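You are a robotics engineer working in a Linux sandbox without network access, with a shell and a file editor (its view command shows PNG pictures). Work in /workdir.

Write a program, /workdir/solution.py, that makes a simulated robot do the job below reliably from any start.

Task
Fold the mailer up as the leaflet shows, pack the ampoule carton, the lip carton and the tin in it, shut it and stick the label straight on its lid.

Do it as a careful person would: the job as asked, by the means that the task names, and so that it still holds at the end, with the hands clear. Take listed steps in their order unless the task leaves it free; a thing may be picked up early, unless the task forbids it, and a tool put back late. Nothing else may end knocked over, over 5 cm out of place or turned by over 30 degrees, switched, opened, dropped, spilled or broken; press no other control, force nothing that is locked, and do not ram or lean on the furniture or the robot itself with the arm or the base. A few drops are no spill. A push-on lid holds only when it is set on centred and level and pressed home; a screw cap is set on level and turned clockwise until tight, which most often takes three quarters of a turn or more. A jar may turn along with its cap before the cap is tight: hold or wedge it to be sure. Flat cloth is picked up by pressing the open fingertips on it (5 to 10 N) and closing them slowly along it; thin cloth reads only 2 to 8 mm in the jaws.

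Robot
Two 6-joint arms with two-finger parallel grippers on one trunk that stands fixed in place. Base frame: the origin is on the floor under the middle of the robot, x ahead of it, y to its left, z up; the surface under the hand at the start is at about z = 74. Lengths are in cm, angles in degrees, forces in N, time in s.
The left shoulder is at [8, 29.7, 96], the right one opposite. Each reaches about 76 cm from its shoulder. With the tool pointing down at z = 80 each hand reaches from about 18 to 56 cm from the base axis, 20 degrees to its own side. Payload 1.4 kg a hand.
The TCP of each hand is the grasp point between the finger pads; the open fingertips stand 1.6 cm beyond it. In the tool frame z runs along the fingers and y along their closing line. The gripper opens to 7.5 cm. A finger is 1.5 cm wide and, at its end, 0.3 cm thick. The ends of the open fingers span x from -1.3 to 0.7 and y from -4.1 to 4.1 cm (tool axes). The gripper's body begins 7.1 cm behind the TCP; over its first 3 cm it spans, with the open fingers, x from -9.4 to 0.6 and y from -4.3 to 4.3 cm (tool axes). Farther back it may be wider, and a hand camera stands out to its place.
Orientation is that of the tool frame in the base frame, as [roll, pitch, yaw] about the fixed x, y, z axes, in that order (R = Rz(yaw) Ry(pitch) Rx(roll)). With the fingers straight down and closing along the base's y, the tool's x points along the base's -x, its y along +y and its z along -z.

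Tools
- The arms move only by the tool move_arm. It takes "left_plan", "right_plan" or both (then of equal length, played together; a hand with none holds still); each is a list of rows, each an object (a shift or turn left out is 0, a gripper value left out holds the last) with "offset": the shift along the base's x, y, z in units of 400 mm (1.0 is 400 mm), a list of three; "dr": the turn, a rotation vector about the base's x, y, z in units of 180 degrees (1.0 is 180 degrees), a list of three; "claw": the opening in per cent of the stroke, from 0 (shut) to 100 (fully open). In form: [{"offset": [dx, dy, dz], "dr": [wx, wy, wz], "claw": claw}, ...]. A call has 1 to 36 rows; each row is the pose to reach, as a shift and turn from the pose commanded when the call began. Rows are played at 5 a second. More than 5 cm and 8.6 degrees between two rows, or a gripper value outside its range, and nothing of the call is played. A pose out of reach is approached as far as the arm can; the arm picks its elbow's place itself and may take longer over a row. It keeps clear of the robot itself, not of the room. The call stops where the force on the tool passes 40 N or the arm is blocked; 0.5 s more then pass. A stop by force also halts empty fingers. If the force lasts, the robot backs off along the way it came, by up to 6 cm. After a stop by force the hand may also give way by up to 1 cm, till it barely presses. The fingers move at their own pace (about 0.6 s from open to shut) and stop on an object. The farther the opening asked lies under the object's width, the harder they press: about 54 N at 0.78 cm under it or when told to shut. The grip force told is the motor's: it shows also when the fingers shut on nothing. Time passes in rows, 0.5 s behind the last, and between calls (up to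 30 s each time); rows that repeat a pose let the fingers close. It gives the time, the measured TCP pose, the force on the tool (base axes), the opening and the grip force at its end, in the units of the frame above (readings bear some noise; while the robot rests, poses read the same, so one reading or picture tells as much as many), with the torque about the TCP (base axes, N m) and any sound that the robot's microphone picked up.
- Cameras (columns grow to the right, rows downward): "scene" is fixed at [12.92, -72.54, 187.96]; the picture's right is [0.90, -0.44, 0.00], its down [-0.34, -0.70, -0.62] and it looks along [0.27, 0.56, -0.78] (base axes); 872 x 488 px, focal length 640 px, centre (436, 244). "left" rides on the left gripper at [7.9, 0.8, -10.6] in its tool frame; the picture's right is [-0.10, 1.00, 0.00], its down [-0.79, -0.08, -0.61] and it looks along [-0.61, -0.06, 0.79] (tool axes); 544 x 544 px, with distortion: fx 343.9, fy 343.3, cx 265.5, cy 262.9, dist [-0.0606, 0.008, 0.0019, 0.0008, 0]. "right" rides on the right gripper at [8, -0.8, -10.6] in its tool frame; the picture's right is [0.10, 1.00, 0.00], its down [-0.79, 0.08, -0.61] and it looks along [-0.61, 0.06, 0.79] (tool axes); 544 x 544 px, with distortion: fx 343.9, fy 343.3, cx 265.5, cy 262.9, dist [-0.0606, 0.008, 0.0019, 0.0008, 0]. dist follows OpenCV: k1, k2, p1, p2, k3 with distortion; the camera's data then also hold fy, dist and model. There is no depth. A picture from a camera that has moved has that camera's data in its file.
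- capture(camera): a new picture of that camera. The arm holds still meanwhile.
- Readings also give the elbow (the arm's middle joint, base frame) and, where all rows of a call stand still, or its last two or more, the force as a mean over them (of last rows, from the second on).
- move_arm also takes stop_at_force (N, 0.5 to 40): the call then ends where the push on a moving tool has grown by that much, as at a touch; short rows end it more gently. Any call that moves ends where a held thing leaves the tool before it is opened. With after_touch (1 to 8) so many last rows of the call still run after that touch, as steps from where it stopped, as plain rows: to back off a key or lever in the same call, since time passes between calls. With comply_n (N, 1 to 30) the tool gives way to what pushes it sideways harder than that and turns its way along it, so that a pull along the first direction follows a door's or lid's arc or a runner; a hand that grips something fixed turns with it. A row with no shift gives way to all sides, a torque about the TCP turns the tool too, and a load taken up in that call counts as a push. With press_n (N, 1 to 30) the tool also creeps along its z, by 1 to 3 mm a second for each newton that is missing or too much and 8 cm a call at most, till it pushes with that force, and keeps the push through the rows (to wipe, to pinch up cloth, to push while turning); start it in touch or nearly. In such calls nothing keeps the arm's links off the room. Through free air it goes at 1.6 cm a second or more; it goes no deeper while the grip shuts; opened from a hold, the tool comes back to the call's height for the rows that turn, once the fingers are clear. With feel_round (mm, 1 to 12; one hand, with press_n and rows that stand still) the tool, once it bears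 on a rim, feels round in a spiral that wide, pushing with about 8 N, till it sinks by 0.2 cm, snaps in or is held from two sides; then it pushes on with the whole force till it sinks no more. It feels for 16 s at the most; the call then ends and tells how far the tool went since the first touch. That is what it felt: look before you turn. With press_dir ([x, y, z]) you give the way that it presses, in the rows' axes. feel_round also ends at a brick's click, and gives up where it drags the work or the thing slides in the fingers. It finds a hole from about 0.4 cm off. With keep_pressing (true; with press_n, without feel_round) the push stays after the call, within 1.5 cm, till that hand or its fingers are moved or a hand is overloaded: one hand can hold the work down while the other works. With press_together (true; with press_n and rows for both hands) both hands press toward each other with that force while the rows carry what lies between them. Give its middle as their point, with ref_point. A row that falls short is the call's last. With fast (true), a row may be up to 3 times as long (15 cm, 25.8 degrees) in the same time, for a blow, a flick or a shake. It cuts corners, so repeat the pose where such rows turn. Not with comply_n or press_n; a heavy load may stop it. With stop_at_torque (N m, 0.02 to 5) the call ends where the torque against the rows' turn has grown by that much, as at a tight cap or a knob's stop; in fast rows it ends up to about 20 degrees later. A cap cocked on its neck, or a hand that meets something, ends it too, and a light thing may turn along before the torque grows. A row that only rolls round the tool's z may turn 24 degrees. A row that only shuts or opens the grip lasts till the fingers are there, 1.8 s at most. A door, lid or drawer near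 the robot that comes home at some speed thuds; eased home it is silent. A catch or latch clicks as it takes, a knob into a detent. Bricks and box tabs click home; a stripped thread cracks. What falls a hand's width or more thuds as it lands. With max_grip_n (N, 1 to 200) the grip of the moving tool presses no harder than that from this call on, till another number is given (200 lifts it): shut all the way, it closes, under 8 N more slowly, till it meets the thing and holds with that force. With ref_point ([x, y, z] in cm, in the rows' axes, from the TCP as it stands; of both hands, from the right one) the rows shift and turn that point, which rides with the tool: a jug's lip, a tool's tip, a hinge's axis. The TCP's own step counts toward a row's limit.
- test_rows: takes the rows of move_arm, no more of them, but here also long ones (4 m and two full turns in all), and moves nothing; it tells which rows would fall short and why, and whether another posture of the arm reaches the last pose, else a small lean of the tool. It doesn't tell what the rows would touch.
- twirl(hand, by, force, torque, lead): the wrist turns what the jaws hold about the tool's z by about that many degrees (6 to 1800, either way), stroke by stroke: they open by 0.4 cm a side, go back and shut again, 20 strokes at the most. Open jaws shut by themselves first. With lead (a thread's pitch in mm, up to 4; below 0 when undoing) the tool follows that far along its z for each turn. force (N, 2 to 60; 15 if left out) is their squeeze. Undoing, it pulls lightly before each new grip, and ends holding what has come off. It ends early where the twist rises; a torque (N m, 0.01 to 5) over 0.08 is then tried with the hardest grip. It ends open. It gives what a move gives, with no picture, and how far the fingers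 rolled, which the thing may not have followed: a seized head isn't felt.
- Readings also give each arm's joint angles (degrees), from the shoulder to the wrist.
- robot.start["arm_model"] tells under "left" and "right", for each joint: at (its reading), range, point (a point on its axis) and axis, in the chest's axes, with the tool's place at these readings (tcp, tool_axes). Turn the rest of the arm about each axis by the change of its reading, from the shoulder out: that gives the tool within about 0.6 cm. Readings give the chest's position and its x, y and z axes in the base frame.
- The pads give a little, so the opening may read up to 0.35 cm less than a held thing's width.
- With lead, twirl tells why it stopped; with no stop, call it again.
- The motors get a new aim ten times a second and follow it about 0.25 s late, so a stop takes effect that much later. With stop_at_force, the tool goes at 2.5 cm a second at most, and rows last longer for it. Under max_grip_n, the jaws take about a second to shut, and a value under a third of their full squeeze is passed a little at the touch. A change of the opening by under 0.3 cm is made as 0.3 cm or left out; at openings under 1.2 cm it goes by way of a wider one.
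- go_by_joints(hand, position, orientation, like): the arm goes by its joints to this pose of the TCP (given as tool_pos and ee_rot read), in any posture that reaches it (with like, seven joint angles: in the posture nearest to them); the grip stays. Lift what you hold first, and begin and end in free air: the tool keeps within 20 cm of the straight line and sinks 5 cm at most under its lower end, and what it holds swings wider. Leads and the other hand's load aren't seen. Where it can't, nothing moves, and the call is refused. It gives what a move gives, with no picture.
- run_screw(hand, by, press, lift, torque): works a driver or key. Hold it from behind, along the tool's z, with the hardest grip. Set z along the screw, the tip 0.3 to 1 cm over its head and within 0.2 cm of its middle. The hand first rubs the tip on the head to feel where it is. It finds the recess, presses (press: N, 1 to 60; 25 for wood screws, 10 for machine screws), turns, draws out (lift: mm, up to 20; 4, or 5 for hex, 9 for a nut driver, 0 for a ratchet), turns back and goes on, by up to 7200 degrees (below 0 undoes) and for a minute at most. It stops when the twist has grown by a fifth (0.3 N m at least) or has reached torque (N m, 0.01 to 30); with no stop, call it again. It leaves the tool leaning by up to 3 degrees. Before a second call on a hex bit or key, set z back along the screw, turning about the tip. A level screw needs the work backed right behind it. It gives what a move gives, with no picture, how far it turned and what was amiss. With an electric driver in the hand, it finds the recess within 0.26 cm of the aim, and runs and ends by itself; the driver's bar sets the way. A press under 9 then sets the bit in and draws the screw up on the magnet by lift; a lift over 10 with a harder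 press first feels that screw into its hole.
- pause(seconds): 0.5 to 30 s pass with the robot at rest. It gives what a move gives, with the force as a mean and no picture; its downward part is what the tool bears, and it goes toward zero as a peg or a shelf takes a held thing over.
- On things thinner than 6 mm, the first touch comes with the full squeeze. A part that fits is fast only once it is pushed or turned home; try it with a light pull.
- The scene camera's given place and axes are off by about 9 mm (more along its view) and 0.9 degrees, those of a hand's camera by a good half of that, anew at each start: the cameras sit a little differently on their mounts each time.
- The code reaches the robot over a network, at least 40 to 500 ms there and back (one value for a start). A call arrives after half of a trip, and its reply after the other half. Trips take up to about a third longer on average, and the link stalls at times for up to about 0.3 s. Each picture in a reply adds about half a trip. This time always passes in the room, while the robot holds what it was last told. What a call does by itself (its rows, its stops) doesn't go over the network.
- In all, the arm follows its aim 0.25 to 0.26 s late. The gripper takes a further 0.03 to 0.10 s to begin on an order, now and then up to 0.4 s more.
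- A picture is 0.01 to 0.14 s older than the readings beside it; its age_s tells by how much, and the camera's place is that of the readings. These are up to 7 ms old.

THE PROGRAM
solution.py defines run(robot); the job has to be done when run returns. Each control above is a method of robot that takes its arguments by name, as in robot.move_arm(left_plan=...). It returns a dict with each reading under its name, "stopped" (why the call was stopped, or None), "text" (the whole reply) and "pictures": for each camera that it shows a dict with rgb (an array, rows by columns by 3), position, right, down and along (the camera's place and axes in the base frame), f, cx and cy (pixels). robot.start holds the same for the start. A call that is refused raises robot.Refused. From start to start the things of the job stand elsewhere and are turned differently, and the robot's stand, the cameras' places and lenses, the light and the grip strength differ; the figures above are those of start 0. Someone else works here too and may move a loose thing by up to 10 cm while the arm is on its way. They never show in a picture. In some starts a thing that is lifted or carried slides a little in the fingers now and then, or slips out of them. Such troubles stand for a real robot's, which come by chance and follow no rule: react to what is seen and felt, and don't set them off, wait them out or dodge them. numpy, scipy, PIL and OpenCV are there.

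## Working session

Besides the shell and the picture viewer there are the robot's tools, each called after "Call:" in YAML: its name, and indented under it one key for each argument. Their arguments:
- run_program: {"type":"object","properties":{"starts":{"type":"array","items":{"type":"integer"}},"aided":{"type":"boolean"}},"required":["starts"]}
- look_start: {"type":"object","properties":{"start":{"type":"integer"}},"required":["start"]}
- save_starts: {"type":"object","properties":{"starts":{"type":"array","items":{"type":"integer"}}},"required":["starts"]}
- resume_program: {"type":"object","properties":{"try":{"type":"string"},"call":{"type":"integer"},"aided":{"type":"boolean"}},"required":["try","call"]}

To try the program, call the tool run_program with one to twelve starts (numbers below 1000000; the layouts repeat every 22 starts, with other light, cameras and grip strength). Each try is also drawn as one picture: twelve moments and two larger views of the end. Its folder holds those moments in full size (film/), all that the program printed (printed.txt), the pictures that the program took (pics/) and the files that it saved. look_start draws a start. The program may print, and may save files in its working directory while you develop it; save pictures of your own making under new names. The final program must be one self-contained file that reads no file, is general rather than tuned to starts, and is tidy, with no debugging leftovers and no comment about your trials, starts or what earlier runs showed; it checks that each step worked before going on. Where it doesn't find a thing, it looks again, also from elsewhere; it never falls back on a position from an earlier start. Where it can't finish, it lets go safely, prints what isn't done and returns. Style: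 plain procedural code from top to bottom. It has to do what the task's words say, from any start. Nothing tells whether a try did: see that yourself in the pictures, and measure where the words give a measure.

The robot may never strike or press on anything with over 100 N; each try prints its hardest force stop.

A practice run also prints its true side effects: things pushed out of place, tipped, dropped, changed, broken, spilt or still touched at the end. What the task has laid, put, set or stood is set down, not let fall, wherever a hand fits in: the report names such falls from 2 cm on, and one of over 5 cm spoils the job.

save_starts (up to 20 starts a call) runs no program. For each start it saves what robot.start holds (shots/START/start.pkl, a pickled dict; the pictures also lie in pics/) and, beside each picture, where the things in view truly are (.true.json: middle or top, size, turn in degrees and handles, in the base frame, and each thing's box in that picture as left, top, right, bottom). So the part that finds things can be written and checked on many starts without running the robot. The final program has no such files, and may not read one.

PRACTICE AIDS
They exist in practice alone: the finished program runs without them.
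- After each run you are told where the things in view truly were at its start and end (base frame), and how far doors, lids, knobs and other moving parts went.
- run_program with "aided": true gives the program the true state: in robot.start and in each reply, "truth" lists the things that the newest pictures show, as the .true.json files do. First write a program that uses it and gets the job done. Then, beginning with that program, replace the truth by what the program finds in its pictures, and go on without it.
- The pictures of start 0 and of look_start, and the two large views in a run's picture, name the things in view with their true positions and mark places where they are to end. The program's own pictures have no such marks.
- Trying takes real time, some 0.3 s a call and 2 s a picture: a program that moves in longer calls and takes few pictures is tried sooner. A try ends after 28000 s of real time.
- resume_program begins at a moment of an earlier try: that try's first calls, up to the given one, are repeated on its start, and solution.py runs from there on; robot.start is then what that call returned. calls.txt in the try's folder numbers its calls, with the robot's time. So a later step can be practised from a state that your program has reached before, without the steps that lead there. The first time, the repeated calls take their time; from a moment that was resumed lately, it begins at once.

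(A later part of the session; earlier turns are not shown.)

View /workdir/v/a.png

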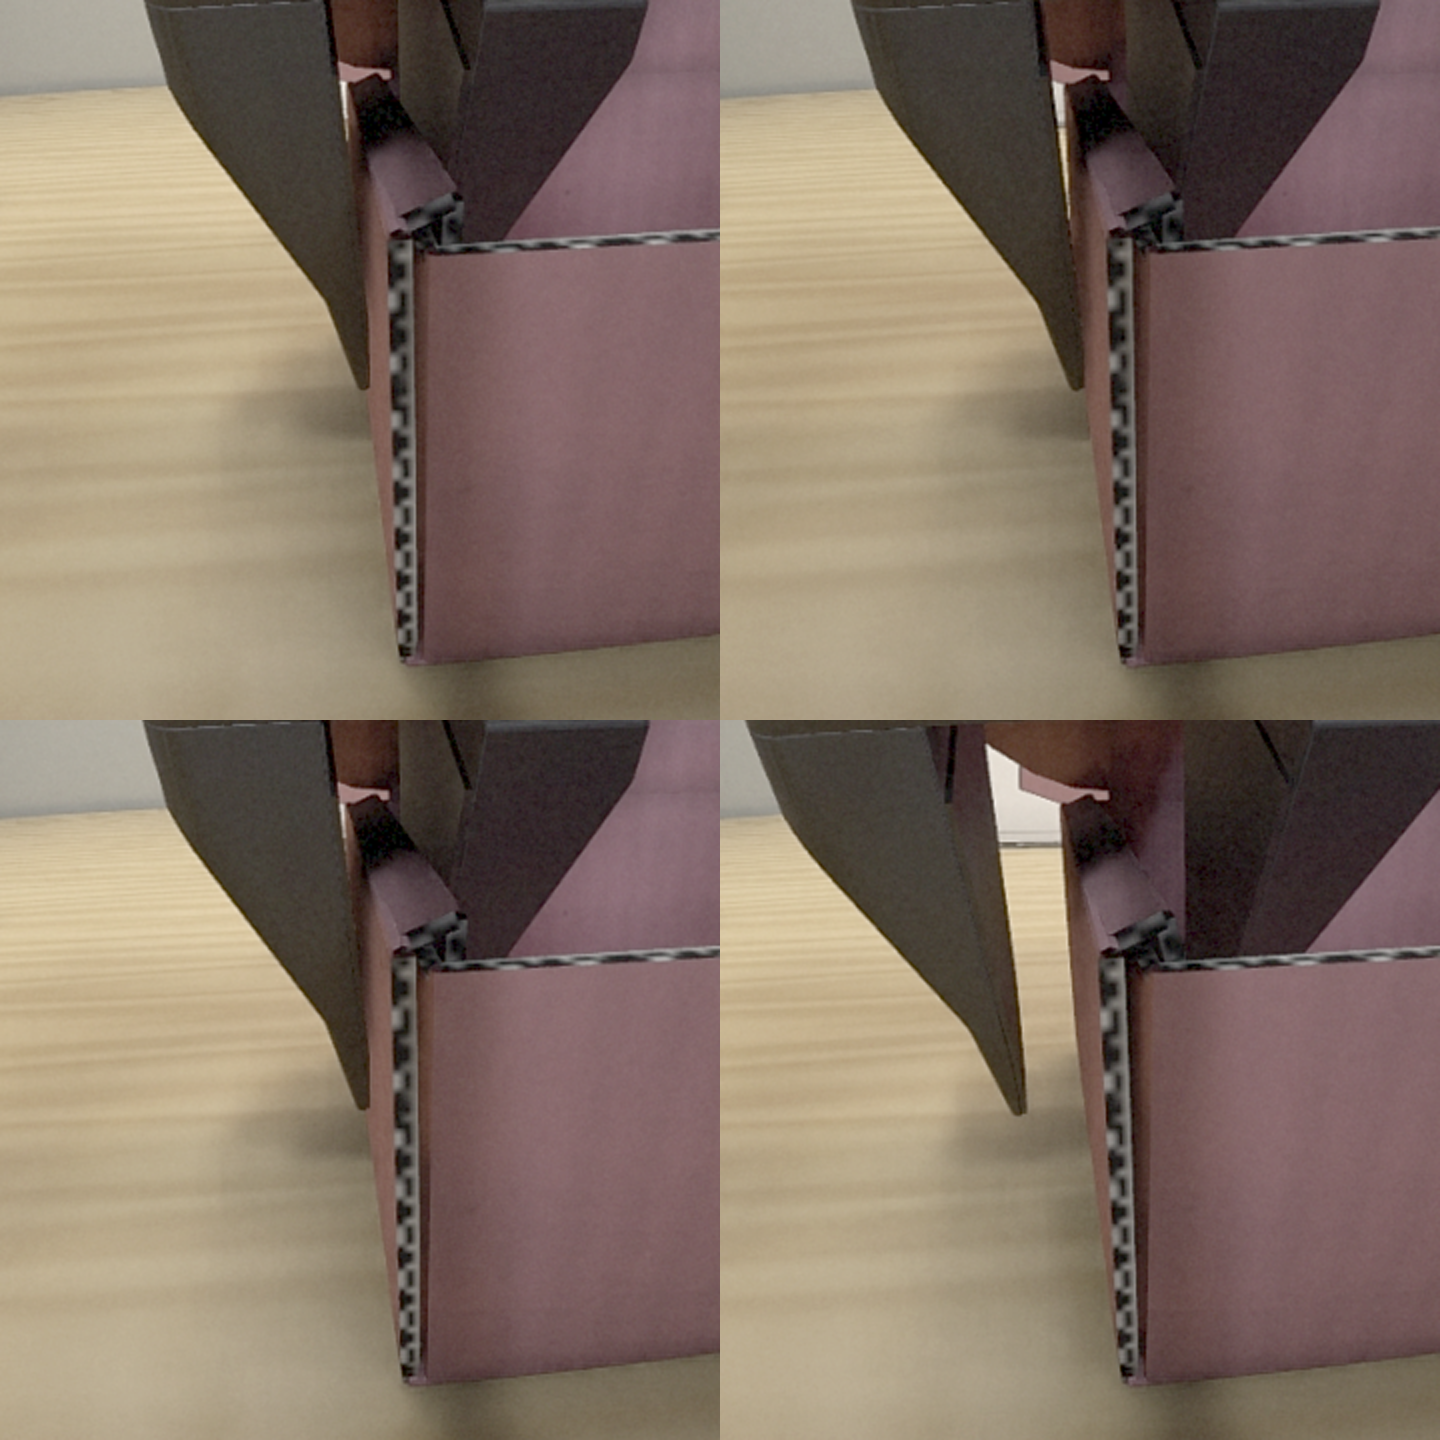

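```bash
cd /workdir && ls && wc -l src/* dev/*
```

```text
dev
old
pics
runs
shots
solution.py
src
start0
v
   253 src/10_arm.py
   222 src/20_mailer.py
   271 src/40_fold.py
    74 src/45_walls.py
   113 dev/aid.py
    34 dev/base.py
    26 dev/coll.py
    19 dev/coll0.py
    27 dev/e2.py
    56 dev/e3.py
    32 dev/e_lift.py
    74 dev/exp.py
    38 dev/kin.py
     3 dev/lg
    16 dev/mk
     1 dev/probes.py
    14 dev/sheet.py
    13 dev/t1.py
    29 dev/t2.py
    17 dev/t3.py
    21 dev/t4.py
    33 dev/t5.py
    48 dev/t6.py
     7 dev/t7.py
    23 dev/t8.py
     6 dev/truthlook.py
  1470 total
```

```bash
cd /workdir && cat src/10_arm.py src/20_mailer.py
```

```text
"""Folds the mailer, packs the three goods in it, shuts it and sticks the label on its lid.

Lengths are in cm, angles in degrees and forces in N. Places on the mailer are given as
(u, v, z): u along the floor to the right, v toward the lid, z above the table. A hand's
strokes are written as for the right hand, and mirrored in u for the left.
"""
import re
from collections import namedtuple
from itertools import product
from types import SimpleNamespace

import cv2
import numpy as np
from scipy.optimize import least_squares
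from scipy.spatial import cKDTree
from scipy.spatial.transform import Rotation

HANDS = ('left', 'right')
OTHER = {'left': 'right', 'right': 'left'}
OUTWARD = {'left': -1, 'right': 1}
TABLE = 74.0
X, Y, Z = np.eye(3)
S = SimpleNamespace()


class Failed(Exception):
    """A step that could not be done."""


# ---------------------------------------------------------------- geometry

def about(axis, degrees):
    return Rotation.from_rotvec(np.multiply.outer(degrees, axis), degrees=True).as_matrix()


def turn_between(a, b):
    """The rotation vector, in degrees, that takes orientation a to b."""
    return Rotation.from_matrix(b @ np.swapaxes(a, -1, -2)).as_rotvec(degrees=True)


def turned(vector):
    return Rotation.from_rotvec(vector, degrees=True).as_matrix()


def cos_sin(degrees):
    return np.cos(np.radians(degrees)), np.sin(np.radians(degrees))


def wrap(degrees, period=360):
    return (degrees + period / 2) % period - period / 2


def length(vectors):
    return np.linalg.norm(vectors, axis=-1)


# ---------------------------------------------------------------- the arms

LIMITS = np.array([[-148, 173], [-88, 118], [22, 175], [-88, 88], [2, 178], [-118, 118]], float)
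STIFFNESS = np.array([80, 80, 80, 10, 10, 10.0])
JOINT_FRICTION = np.array([0.3, 0.9, 0.55, 0.45, 0.4, 0.4])
TOOL_DOWN = np.diag([-1.0, 1.0, -1.0])
FINGERTIP = 1.6
WRIST_TO_TIP = np.array([4.4, 0, 16.63 + FINGERTIP])
FULL_GAP = 7.5
BEAM = (16.3, 88.7)


def row_of_balls(link, first, last, radius, count):
    return [(link, *centre, radius) for centre in np.linspace(first, last, count)]


# Link (upper arm, forearm, wrist, hand), centre in that link's frame and radius.
ARM_BALLS = np.array(
    row_of_balls(0, (0, 0, 13), (0, 0, 26.4), 4.2, 3)
    + row_of_balls(1, (0, 0, 0), (2.3, 0, 6), 5.5, 2)
    + row_of_balls(1, (4, 0, 7), (21, 0, 5), 3.2, 6)
    + row_of_balls(1, (24.6, 0, 6), (24.6, 0, 6), 4.6, 1)
    + row_of_balls(2, (0.4, 0, 6), (4.5, 0, 2.6), 2.9, 3)
    + row_of_balls(2, (5, 0, 0), (7.2, 0, -1.2), 2.8, 2)
    + row_of_balls(2, (7.5, 0, 1), (7.5, 0, 2.4), 2.6, 2)
    + row_of_balls(3, (-4.4, 0, -19.6), (-4.4, 0, -13.6), 3.0, 3)
    + row_of_balls(3, (-8, -2.9, -10.2), (-0.8, -2.9, -10.2), 1.6, 4)
    + row_of_balls(3, (-8, 2.9, -10.2), (-0.8, 2.9, -10.2), 1.6, 4)
    + row_of_balls(3, (-8, 0, -10.2), (-0.8, 0, -10.2), 1.6, 2)
    + row_of_balls(3, (1, 0, -13.1), (6, 0, -13.1), 1.2, 3)
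    + row_of_balls(3, (8.5, 0, -13), (8.5, 0, -13), 2.2, 1))
# A finger as balls: x and z from its tip, and radius.
FINGER_BALLS = np.array([(0, -0.5, 0.5), (-0.4, -2, 0.7), (0, -4, 0.7), (-2.3, -4, 0.7),
                         (-0.2, -6.6, 0.9), (-2.2, -6.6, 0.9), (-4.2, -6.6, 0.9)])

# A waypoint: the middle between the fingertips, the tool's axes, the push and the opening.
Way = namedtuple('Way', 'p R push gap')


def shoulder(hand):
    return np.array([6, -30.0 * OUTWARD[hand], 96])


def joints_for(hand, p, R):
    """Joint angles for stacks of fingertip poses; an elbow angle of zero marks those out of reach."""
    side = -OUTWARD[hand]
    wrist = p - R @ WRIST_TO_TIP - shoulder(hand)
    azimuth = np.degrees(np.arctan2(wrist[:, 1], wrist[:, 0]))
    pitch, roll, spin = Rotation.from_matrix(about(Z, -azimuth) @ R @ TOOL_DOWN).as_euler('YXZ', degrees=True).T
    out = length(wrist[:, :2]) - 2 + 7.4 * cos_sin(pitch)[1]
    up = wrist[:, 2] + 7.4 * cos_sin(pitch)[0]
    upper, fore = 26.4, np.hypot(24.5, 6)
    cosine = (out ** 2 + up ** 2 - upper ** 2 - fore ** 2) / (2 * upper * fore)
    bend = np.arccos(np.clip(cosine, -1, 1))
    second = np.degrees(np.arctan2(out, up) - np.arctan2(fore * np.sin(bend), upper + fore * np.cos(bend)))
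    third = np.degrees(bend + np.arctan2(6, 24.5)) - 100 * np.maximum(cosine - 1, 0)
    return np.column_stack([-side * azimuth, second, third, pitch - second - third + 180, 90 + side * roll, side * spin])


def link_frames(hand, q):
    """Origins and axes of the upper arm, the forearm, the wrist and the fingertips."""
    side = -OUTWARD[hand]
    swing = about(Z, -side * q[:, 0])
    upper = swing @ about(Y, q[:, 1])
    fore = upper @ about(Y, q[:, 2] - 90)
    wrist = fore @ about(Y, q[:, 3] - 90)
    tool = wrist @ about(X, side * (q[:, 4] - 90)) @ about(Z, side * q[:, 5]) @ TOOL_DOWN
    root = shoulder(hand) + swing @ [2, 0, 0]
    elbow = root + upper @ [0, 0, 26.4]
    joint = elbow + fore @ [24.5, 0, 6] + wrist @ [0, 0, -7.4]
    return np.stack([root, elbow, joint, joint + tool @ WRIST_TO_TIP], 1), np.stack([upper, fore, wrist, tool], 1)


def tip_poses(hand, q):
    origins, axes = link_frames(hand, q)
    return origins[:, 3], axes[:, 3]


def loaded_joints(hand, ways):
    """The joint angles of the waypoints, and those to command so that the soft joints give their push."""
    q = joints_for(hand, np.array([w.p for w in ways]), np.array([w.R for w in ways]))
    push = np.array([w.push for w in ways])
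    if not push.any():
        return q, q
    here = tip_poses(hand, q)[0]
    levers = np.stack([tip_poses(hand, q + nudge)[0] - here for nudge in 0.01 * np.eye(6)], 1) / np.radians(0.01) / 100
    return q, q + np.degrees(np.einsum('njk,nk->nj', levers, push) / STIFFNESS)


def limit_margin(q):
    return min((q - LIMITS[:, 0]).min(), (LIMITS[:, 1] - q).min())


def arm_balls(hand, q, gaps):
    """Centres (row, ball, xyz) and radii of the balls that fill the arm; the fingers' come last."""
    origins, axes = link_frames(hand, q)
    link = ARM_BALLS[:, 0].astype(int)
    centres = [origins[:, link] + np.einsum('nbij,bj->nbi', axes[:, link], ARM_BALLS[:, 1:4])]
    for side in (-1, 1):
        across = side * (np.asarray(gaps)[:, None] / 2 + 0.1 - 0.1 * FINGER_BALLS[:, 1])
        local = np.stack(np.broadcast_arrays(FINGER_BALLS[:, 0], across, FINGER_BALLS[:, 1]), -1)
        centres.append(origins[:, 3:] + np.einsum('nij,nbj->nbi', axes[:, 3], local))
    return np.concatenate(centres, 1), np.r_[ARM_BALLS[:, 4], FINGER_BALLS[:, 2], FINGER_BALLS[:, 2]]


def between(a, b, share):
    return Way(a.p + share * (b.p - a.p), turned(share * turn_between(a.R, b.R)) @ a.R,
               a.push + share * (b.push - a.push), a.gap + share * (b.gap - a.gap))


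def steps_between(a, b, cm, degrees):
    return max(1, int(np.ceil(max(length(b.p - a.p) / cm, length(turn_between(a.R, b.R)) / degrees,
                                  length(b.push - a.push) / 8, abs(b.gap - a.gap) / (1.2 * cm)))))


def filled(plans, cm, degrees):
    """The hands' waypoints with steps between them, in equal number for each hand."""
    dense = {hand: [ways[0]] for hand, ways in plans.items()}
    for k in range(1, len(next(iter(plans.values())))):
        count = max(steps_between(ways[k - 1], ways[k], cm, degrees) for ways in plans.values())
        for hand, ways in plans.items():
            dense[hand] += [between(ways[k - 1], ways[k], (i + 1) / count) for i in range(count)]
    return dense


# ---------------------------------------------------------------- moving

def reading(hand):
    """The fingertips' pose as the robot reads it."""
    R = Rotation.from_euler('xyz', S.reply[hand + '_ee_rot'], degrees=True).as_matrix()
    return Way(S.reply[hand + '_tool_pos'] + FINGERTIP * R[:, 2], R, np.zeros(3), S.reply[hand + '_finger_gap'])


def start_from_reading(hand, gap):
    S.aim[hand] = S.sent[hand] = reading(hand)._replace(gap=gap)
    S.lead[hand] = np.zeros(6)


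def commands(hand, ways):
    """Poses to command for these waypoints, ahead of them by the load and by the joints' friction."""
    q = loaded_joints(hand, ways)[1]
    if limit_margin(q[1:]) < -3:
        raise Failed(f'the {hand} hand cannot reach a place')
    leads = [S.lead[hand]]
    for step in np.diff(q, axis=0):
        leads.append(np.clip(leads[-1] + step / 0.25, -1, 1))
    S.lead[hand] = leads[-1]
    q = np.clip(q + np.array(leads) * JOINT_FRICTION, LIMITS[:, 0] + 0.5, LIMITS[:, 1] - 0.5)
    poses = [Way(p, R, np.zeros(3), w.gap) for p, R, w in zip(*tip_poses(hand, q), ways)]
    return [S.sent[hand]] + poses[1:]


def row_for(origin, way):
    shift = way.p - origin.p - FINGERTIP * (way.R[:, 2] - origin.R[:, 2])
    return {'offset': (shift / 40).tolist(), 'dr': (turn_between(origin.R, way.R) / 180).tolist(),
            'claw': float(np.clip(100 * way.gap / FULL_GAP, 0, 100))}


def move(plans, cm=3.5, degrees=7, settle=1, carrying=False, **options):
    """Takes the hands through their waypoints together. Tells whether they went without a stop.

    Card that slides off a finger also stops a call; unless a thing is being carried, the hands then go on.
    """
    dense = filled({hand: [S.aim[hand], *ways] for hand, ways in plans.items()}, cm, degrees)
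    rows = {hand: commands(hand, ways) for hand, ways in dense.items()}
    rows = {hand: ways + ways[-1:] * settle for hand, ways in rows.items()}
    for _ in range(20):
        rows = filled({hand: [S.sent[hand], *ways[1:]] for hand, ways in rows.items()}, 4.6, 8.3)
        S.reply = S.robot.move_arm(**{hand + '_plan': [row_for(ways[0], w) for w in ways[1:37]]
                                      for hand, ways in rows.items()}, **options)
        stopped = S.reply['stopped'] or ''
        if stopped or 'out of reach' in S.reply['text']:
            for hand in plans:
                start_from_reading(hand, S.aim[hand].gap)
            if carrying or 'left the tool' not in stopped:
                return False
            rows = {hand: ways[int(re.search(r'row (\d+)', stopped)[1]) - 1:] for hand, ways in rows.items()}
            continue
        rows = {hand: ways[min(36, len(ways) - 1):] for hand, ways in rows.items()}
        S.sent.update({hand: ways[0] for hand, ways in rows.items()})
        if len(rows[next(iter(rows))]) == 1:
            S.aim.update({hand: ways[-1] for hand, ways in plans.items()})
            return True
    return False


def stroke(hand, ways, cm=1.2, **options):
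    if not move({hand: ways}, cm, **options):
        raise Failed(f'the {hand} hand was stopped on its way')


def grip(hand, gap, force=200, wait=0):
    stroke(hand, [S.aim[hand]._replace(gap=gap)], cm=FULL_GAP, settle=1 + round(5 * wait), max_grip_n=force)


def shifted(way, shift):
    return way._replace(p=way.p + shift, push=np.zeros(3))


# ---------------------------------------------------------------- the mailer

CARD = 0.3
FLOOR_U, FLOOR_V, WALL = 10.33, 5.65, 6.8
EAR_U, TOP_U, INNER_U, FLAP_U = 10.0, 17.12, 17.8, 24.35
LID_V, TUCK_V, WING_U = 12.45, 23.38, 9.25
EAR = np.array([(EAR_U, 6.05), (15.1, 6.05), (15.1, 10.8), (12.75, 12.2), (EAR_U, 12.2)])
WING = np.array([(WING_U, 12.7), (9.9, 12.75), (11.3, 13.35), (13.0, 14.7), (14.4, 16.6), (15.05, 18.8),
                 (15.05, 20.7), (WING_U, 22.8)])

# A panel: the one it hangs on, a point of its hinge, the way it runs from there, and its flat outline.
Panel = namedtuple('Panel', 'parent hinge runs outline')


def rectangle(u0, u1, v0, v1):
    return np.array([(u0, v0), (u1, v0), (u1, v1), (u0, v1)])


def blank_panels():
    panels = {
        'floor': Panel(None, (0, 0), Y, rectangle(-FLOOR_U, FLOOR_U, -FLOOR_V, FLOOR_V)),
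        'front wall': Panel('floor', (0, -FLOOR_V), -Y, rectangle(-EAR_U, EAR_U, -LID_V, -FLOOR_V)),
        'back wall': Panel('floor', (0, FLOOR_V), Y, rectangle(-EAR_U, EAR_U, FLOOR_V, LID_V)),
        'lid': Panel('back wall', (0, LID_V), Y, rectangle(-WING_U, WING_U, LID_V, TUCK_V)),
        'tuck flap': Panel('lid', (0, TUCK_V), Y, np.array([(-8.75, TUCK_V), (8.75, TUCK_V), (8.75, 27.5), (8.2, 28.9),
                                                           (6.8, 29.5), (-6.8, 29.5), (-8.2, 28.9), (-8.75, 27.5)]))}
    for side, s in OUTWARD.items():
        for name, parent, hinge, outline in (
                ('front ear', 'front wall', EAR_U, EAR * (1, -1)),
                ('back ear', 'back wall', EAR_U, EAR),
                ('wing', 'lid', WING_U, WING),
                ('outer wall', 'floor', FLOOR_U, rectangle(FLOOR_U, TOP_U, -FLOOR_V, FLOOR_V)),
                ('wall top', side + ' outer wall', TOP_U, rectangle(TOP_U, INNER_U, -5.35, 5.35)),
                ('inner wall', side + ' wall top', INNER_U,
                 np.array([(INNER_U, -5.3), (FLAP_U, -4.95), (FLAP_U, 4.95), (INNER_U, 5.3)]))):
            panels[f'{side} {name}'] = Panel(parent, (s * hinge, 0), s * X, outline * (s, 1))
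    return panels


PANELS = blank_panels()


def panel_frames(folds):
    """For each panel the turn and shift that take its flat outline to its place on the mailer."""
    frames = {None: (np.eye(3), CARD / 2 * Z)}
    for name, panel in PANELS.items():
        R, t = frames[panel.parent]
        fold, hinge = about(np.cross(panel.runs, Z), folds.get(name, 0.0)), np.array([*panel.hinge, 0])
        frames[name] = R @ fold, t + R @ (hinge - fold @ hinge)
    return frames


def grid_in(outline, step):
    low, high = outline.min(0), outline.max(0)
    axes = [np.linspace(a, b, int(np.ceil((b - a) / step)) + 1) for a, b in zip(low, high)]
    contour = outline.astype(np.float32)
    return np.array([p for p in product(*axes) if cv2.pointPolygonTest(contour, p, True) > -0.2])


def along_outline(outline, step):
    return np.vstack([np.linspace(a, b, int(np.ceil(length(b - a) / step)), endpoint=False)
                      for a, b in zip(outline, np.roll(outline, -1, 0))])


PANEL_POINTS = {name: grid_in(panel.outline, 1.3) for name, panel in PANELS.items()}
BLANK_OUTLINE = np.pad(np.vstack([along_outline(panel.outline, 3) for panel in PANELS.values()]), ((0, 0), (0, 1)))


def placed(pose, points):
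    """Points of a thing's own frame in the base frame, for its pose (x, y, yaw) on the table."""
    return np.asarray(points) @ about(Z, pose[2]).T + (pose[0], pose[1], TABLE)


def mailer_points(folds, without=()):
    frames = panel_frames(folds)
    return placed(S.mailer, np.vstack([points @ frames[name][0][:, :2].T + frames[name][1]
                                       for name, points in PANEL_POINTS.items() if name not in without]))


def tool(lean=0, forward=0, yaw=0, spin=0):
    """Tool axes on the mailer. At zero the fingers point down and close along u, with the camera in front.

    The hand leans out to its own side and the fingers point forward; a spin of 90 puts the camera outside.
    """
    return about(Z, -yaw) @ about(Y, lean) @ about(X, forward) @ about(Z, spin + 90) @ TOOL_DOWN


def at(hand, place, R, gap=0.0, push=(0, 0, 0), finger=None, pose=None):
    """A waypoint on the mailer, mirrored for the left hand.

    With finger (a direction), it is the tip of the finger on that side that comes to the place.
    """
    place = np.array(place, float)
    if finger is not None:
        place -= np.sign(R[:, 1] @ finger) * gap / 2 * R[:, 1]
    pose = S.mailer if pose is None else pose
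    to_base = about(Z, pose[2]) @ np.diag([OUTWARD[hand], 1, 1])
    return Way(placed(pose, np.zeros(3)) + to_base @ place + S.slip[hand],
               S.twist[hand] @ to_base @ R @ np.diag([1, OUTWARD[hand], 1]), to_base @ np.array(push, float), gap)


def dip(R):
    """How far the lowest corner of the shut fingers lies under the middle of their tips."""
    return 0.5 * abs(R[2, 0]) + 0.3 * abs(R[2, 1])


def tip_on_mailer(hand):
    offset = reading(hand).p - S.slip[hand] - placed(S.mailer, np.zeros(3))
    return offset @ about(Z, S.mailer[2]) * (OUTWARD[hand], 1, 1)


# ---------------------------------------------------------------- choosing postures and routes

SIZES = {'tray': (13, 30, 2.2), 'feeder': (12, 11.8, 7.6), 'label': (6, 8, 7.6)}


def obstacles(without=(), sweeps=()):
    """Points of all that stands on the table, with the mailer also in the given further states of folding."""
    clouds = [mailer_points({**S.folds, **folds}, without) for folds in ({}, *sweeps)]
    for name, (width, depth, height) in SIZES.items():
        if name in S.places and name not in without:
            top = grid_in(rectangle(-width / 2, width / 2, -depth / 2, depth / 2), 1.5)
            clouds += [placed(S.places[name], np.c_[top, np.full(len(top), z)]) for z in np.arange(height, 0, -2.5)]
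    points = np.vstack([*clouds, shoulder('left') - 50 * X])
    return cKDTree(points[points[:, 2] > TABLE + 0.9])


def swept(hand, ways):
    """The balls that the arm fills along these waypoints, as it stands and as it is commanded."""
    dense = filled({hand: list(ways)}, 4, 12)[hand]
    q, commanded = loaded_joints(hand, dense)
    gaps, strain = [w.gap for w in dense], length((commanded - q)[:, 3:] * (1.4, 1, 0.5)).max()
    if commanded is not q:
        q, gaps = np.vstack([q, commanded]), gaps * 2
    centres, radii = arm_balls(hand, q, gaps)
    return SimpleNamespace(q=q, centres=centres, radii=radii, real=len(dense), strain=strain)


def room_for(arm, cloud, other):
    """The least room between an arm and the other arm, the robot's beam, the table and the things on it."""
    centres = arm.centres[:arm.real]
    rooms = [(cloud.query(centres, distance_upper_bound=9)[0] - arm.radii).min(),
             (centres[..., 2] - TABLE - arm.radii)[:, :len(ARM_BALLS)].min()]
    ahead, above = arm.centres[:, 5:, 0] - BEAM[0], arm.centres[:, 5:, 2] - BEAM[1]
    rooms.append((np.hypot(np.maximum(ahead, 0), np.maximum(above, 0)) - arm.radii[5:]).min())
    if other is not None:
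        for radius in np.unique(other.radii):
            tree = cKDTree(other.centres[:, other.radii == radius].reshape(-1, 3))
            rooms.append((tree.query(arm.centres, distance_upper_bound=16)[0] - arm.radii).min() - radius - 0.5)
    return min(rooms)


def trouble(hand, ways, cloud, other):
    """A cost that grows as the waypoints near the joints' limits, a stretched arm, a strained wrist or a collision."""
    arm = swept(hand, ways)
    margin = limit_margin(arm.q)
    if margin < 1:
        return 1000 - margin
    room = room_for(arm, cloud, other)
    return (max(7 - margin, 0) + 0.1 * max(55 - arm.q[:, 2].min(), 0) + 0.3 * max(arm.strain - 9, 0) + 5 * max(arm.strain - 16, 0)
            + 4 * max(1.5 - room, 0) + 30 * max(0.3 - room, 0))


def standing(hand):
    return swept(hand, [S.aim[hand]])


def choose(hand, make, cloud, other, **choices):
    """The arguments for make whose waypoints are the least trouble. Of each choice the first is liked best."""
    ranked = sorted(product(*(enumerate(values) for values in choices.values())), key=lambda c: sum(k for k, _ in c))
    best, least = None, np.inf
    for combination in ranked:
        cost = 0.5 * sum(k for k, _ in combination)
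        if cost >= least:
            break
        arguments = dict(zip(choices, (value for _, value in combination)))
        cost += trouble(hand, make(**arguments), cloud, other)
        if cost < least:
            best, least = arguments, cost
    if least >= 1000:
        raise Failed(f'the {hand} hand finds no posture for its work')
    return best


def by_joints(hand, nodes):
    """Waypoints that lead from node to node evenly in all joints."""
    q = joints_for(hand, np.array([w.p for w in nodes]), np.array([w.R for w in nodes]))
    ways = []
    for k, node in enumerate(nodes[1:]):
        count = steps_between(nodes[k], node, 3, 6)
        inner = tip_poses(hand, np.linspace(q[k], q[k + 1], count + 1))
        gaps = np.linspace(nodes[k].gap, node.gap, count + 1)
        ways += [Way(p, R, np.zeros(3), gap) for p, R, gap in zip(*inner, gaps)][1:-1] + [node]
    return ways


def parked(hand, gap):
    return Way(np.array([31, -27.0 * OUTWARD[hand], TABLE + 20]), TOOL_DOWN, np.zeros(3), gap)


def travel(hand, goal):
    """Goes through free air by the most direct route that keeps clear."""
    here = shifted(S.aim[hand], 0)
    cloud, other = obstacles(), standing(OTHER[hand])
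    toward_park = parked(hand, goal.gap).p - (here.p + goal.p) / 2
    detours = [np.zeros(3), 4 * Z, 8 * Z, 13 * Z, 0.4 * toward_park, 8 * Z - 6 * X, 0.8 * toward_park]
    best, least = None, np.inf
    for k, detour in enumerate(detours):
        nodes = [here, shifted(here, detour), shifted(goal, detour), goal] if k else [here, goal]
        ways = by_joints(hand, nodes)
        cost = 0.5 * k + trouble(hand, [here, *ways], cloud, other)
        if cost < least:
            best, least = ways, cost
        if least <= 0.5 * (k + 1):
            break
    stroke(hand, best, cm=4, degrees=8)


def park(hand):
    travel(hand, parked(hand, S.aim[hand].gap))
```

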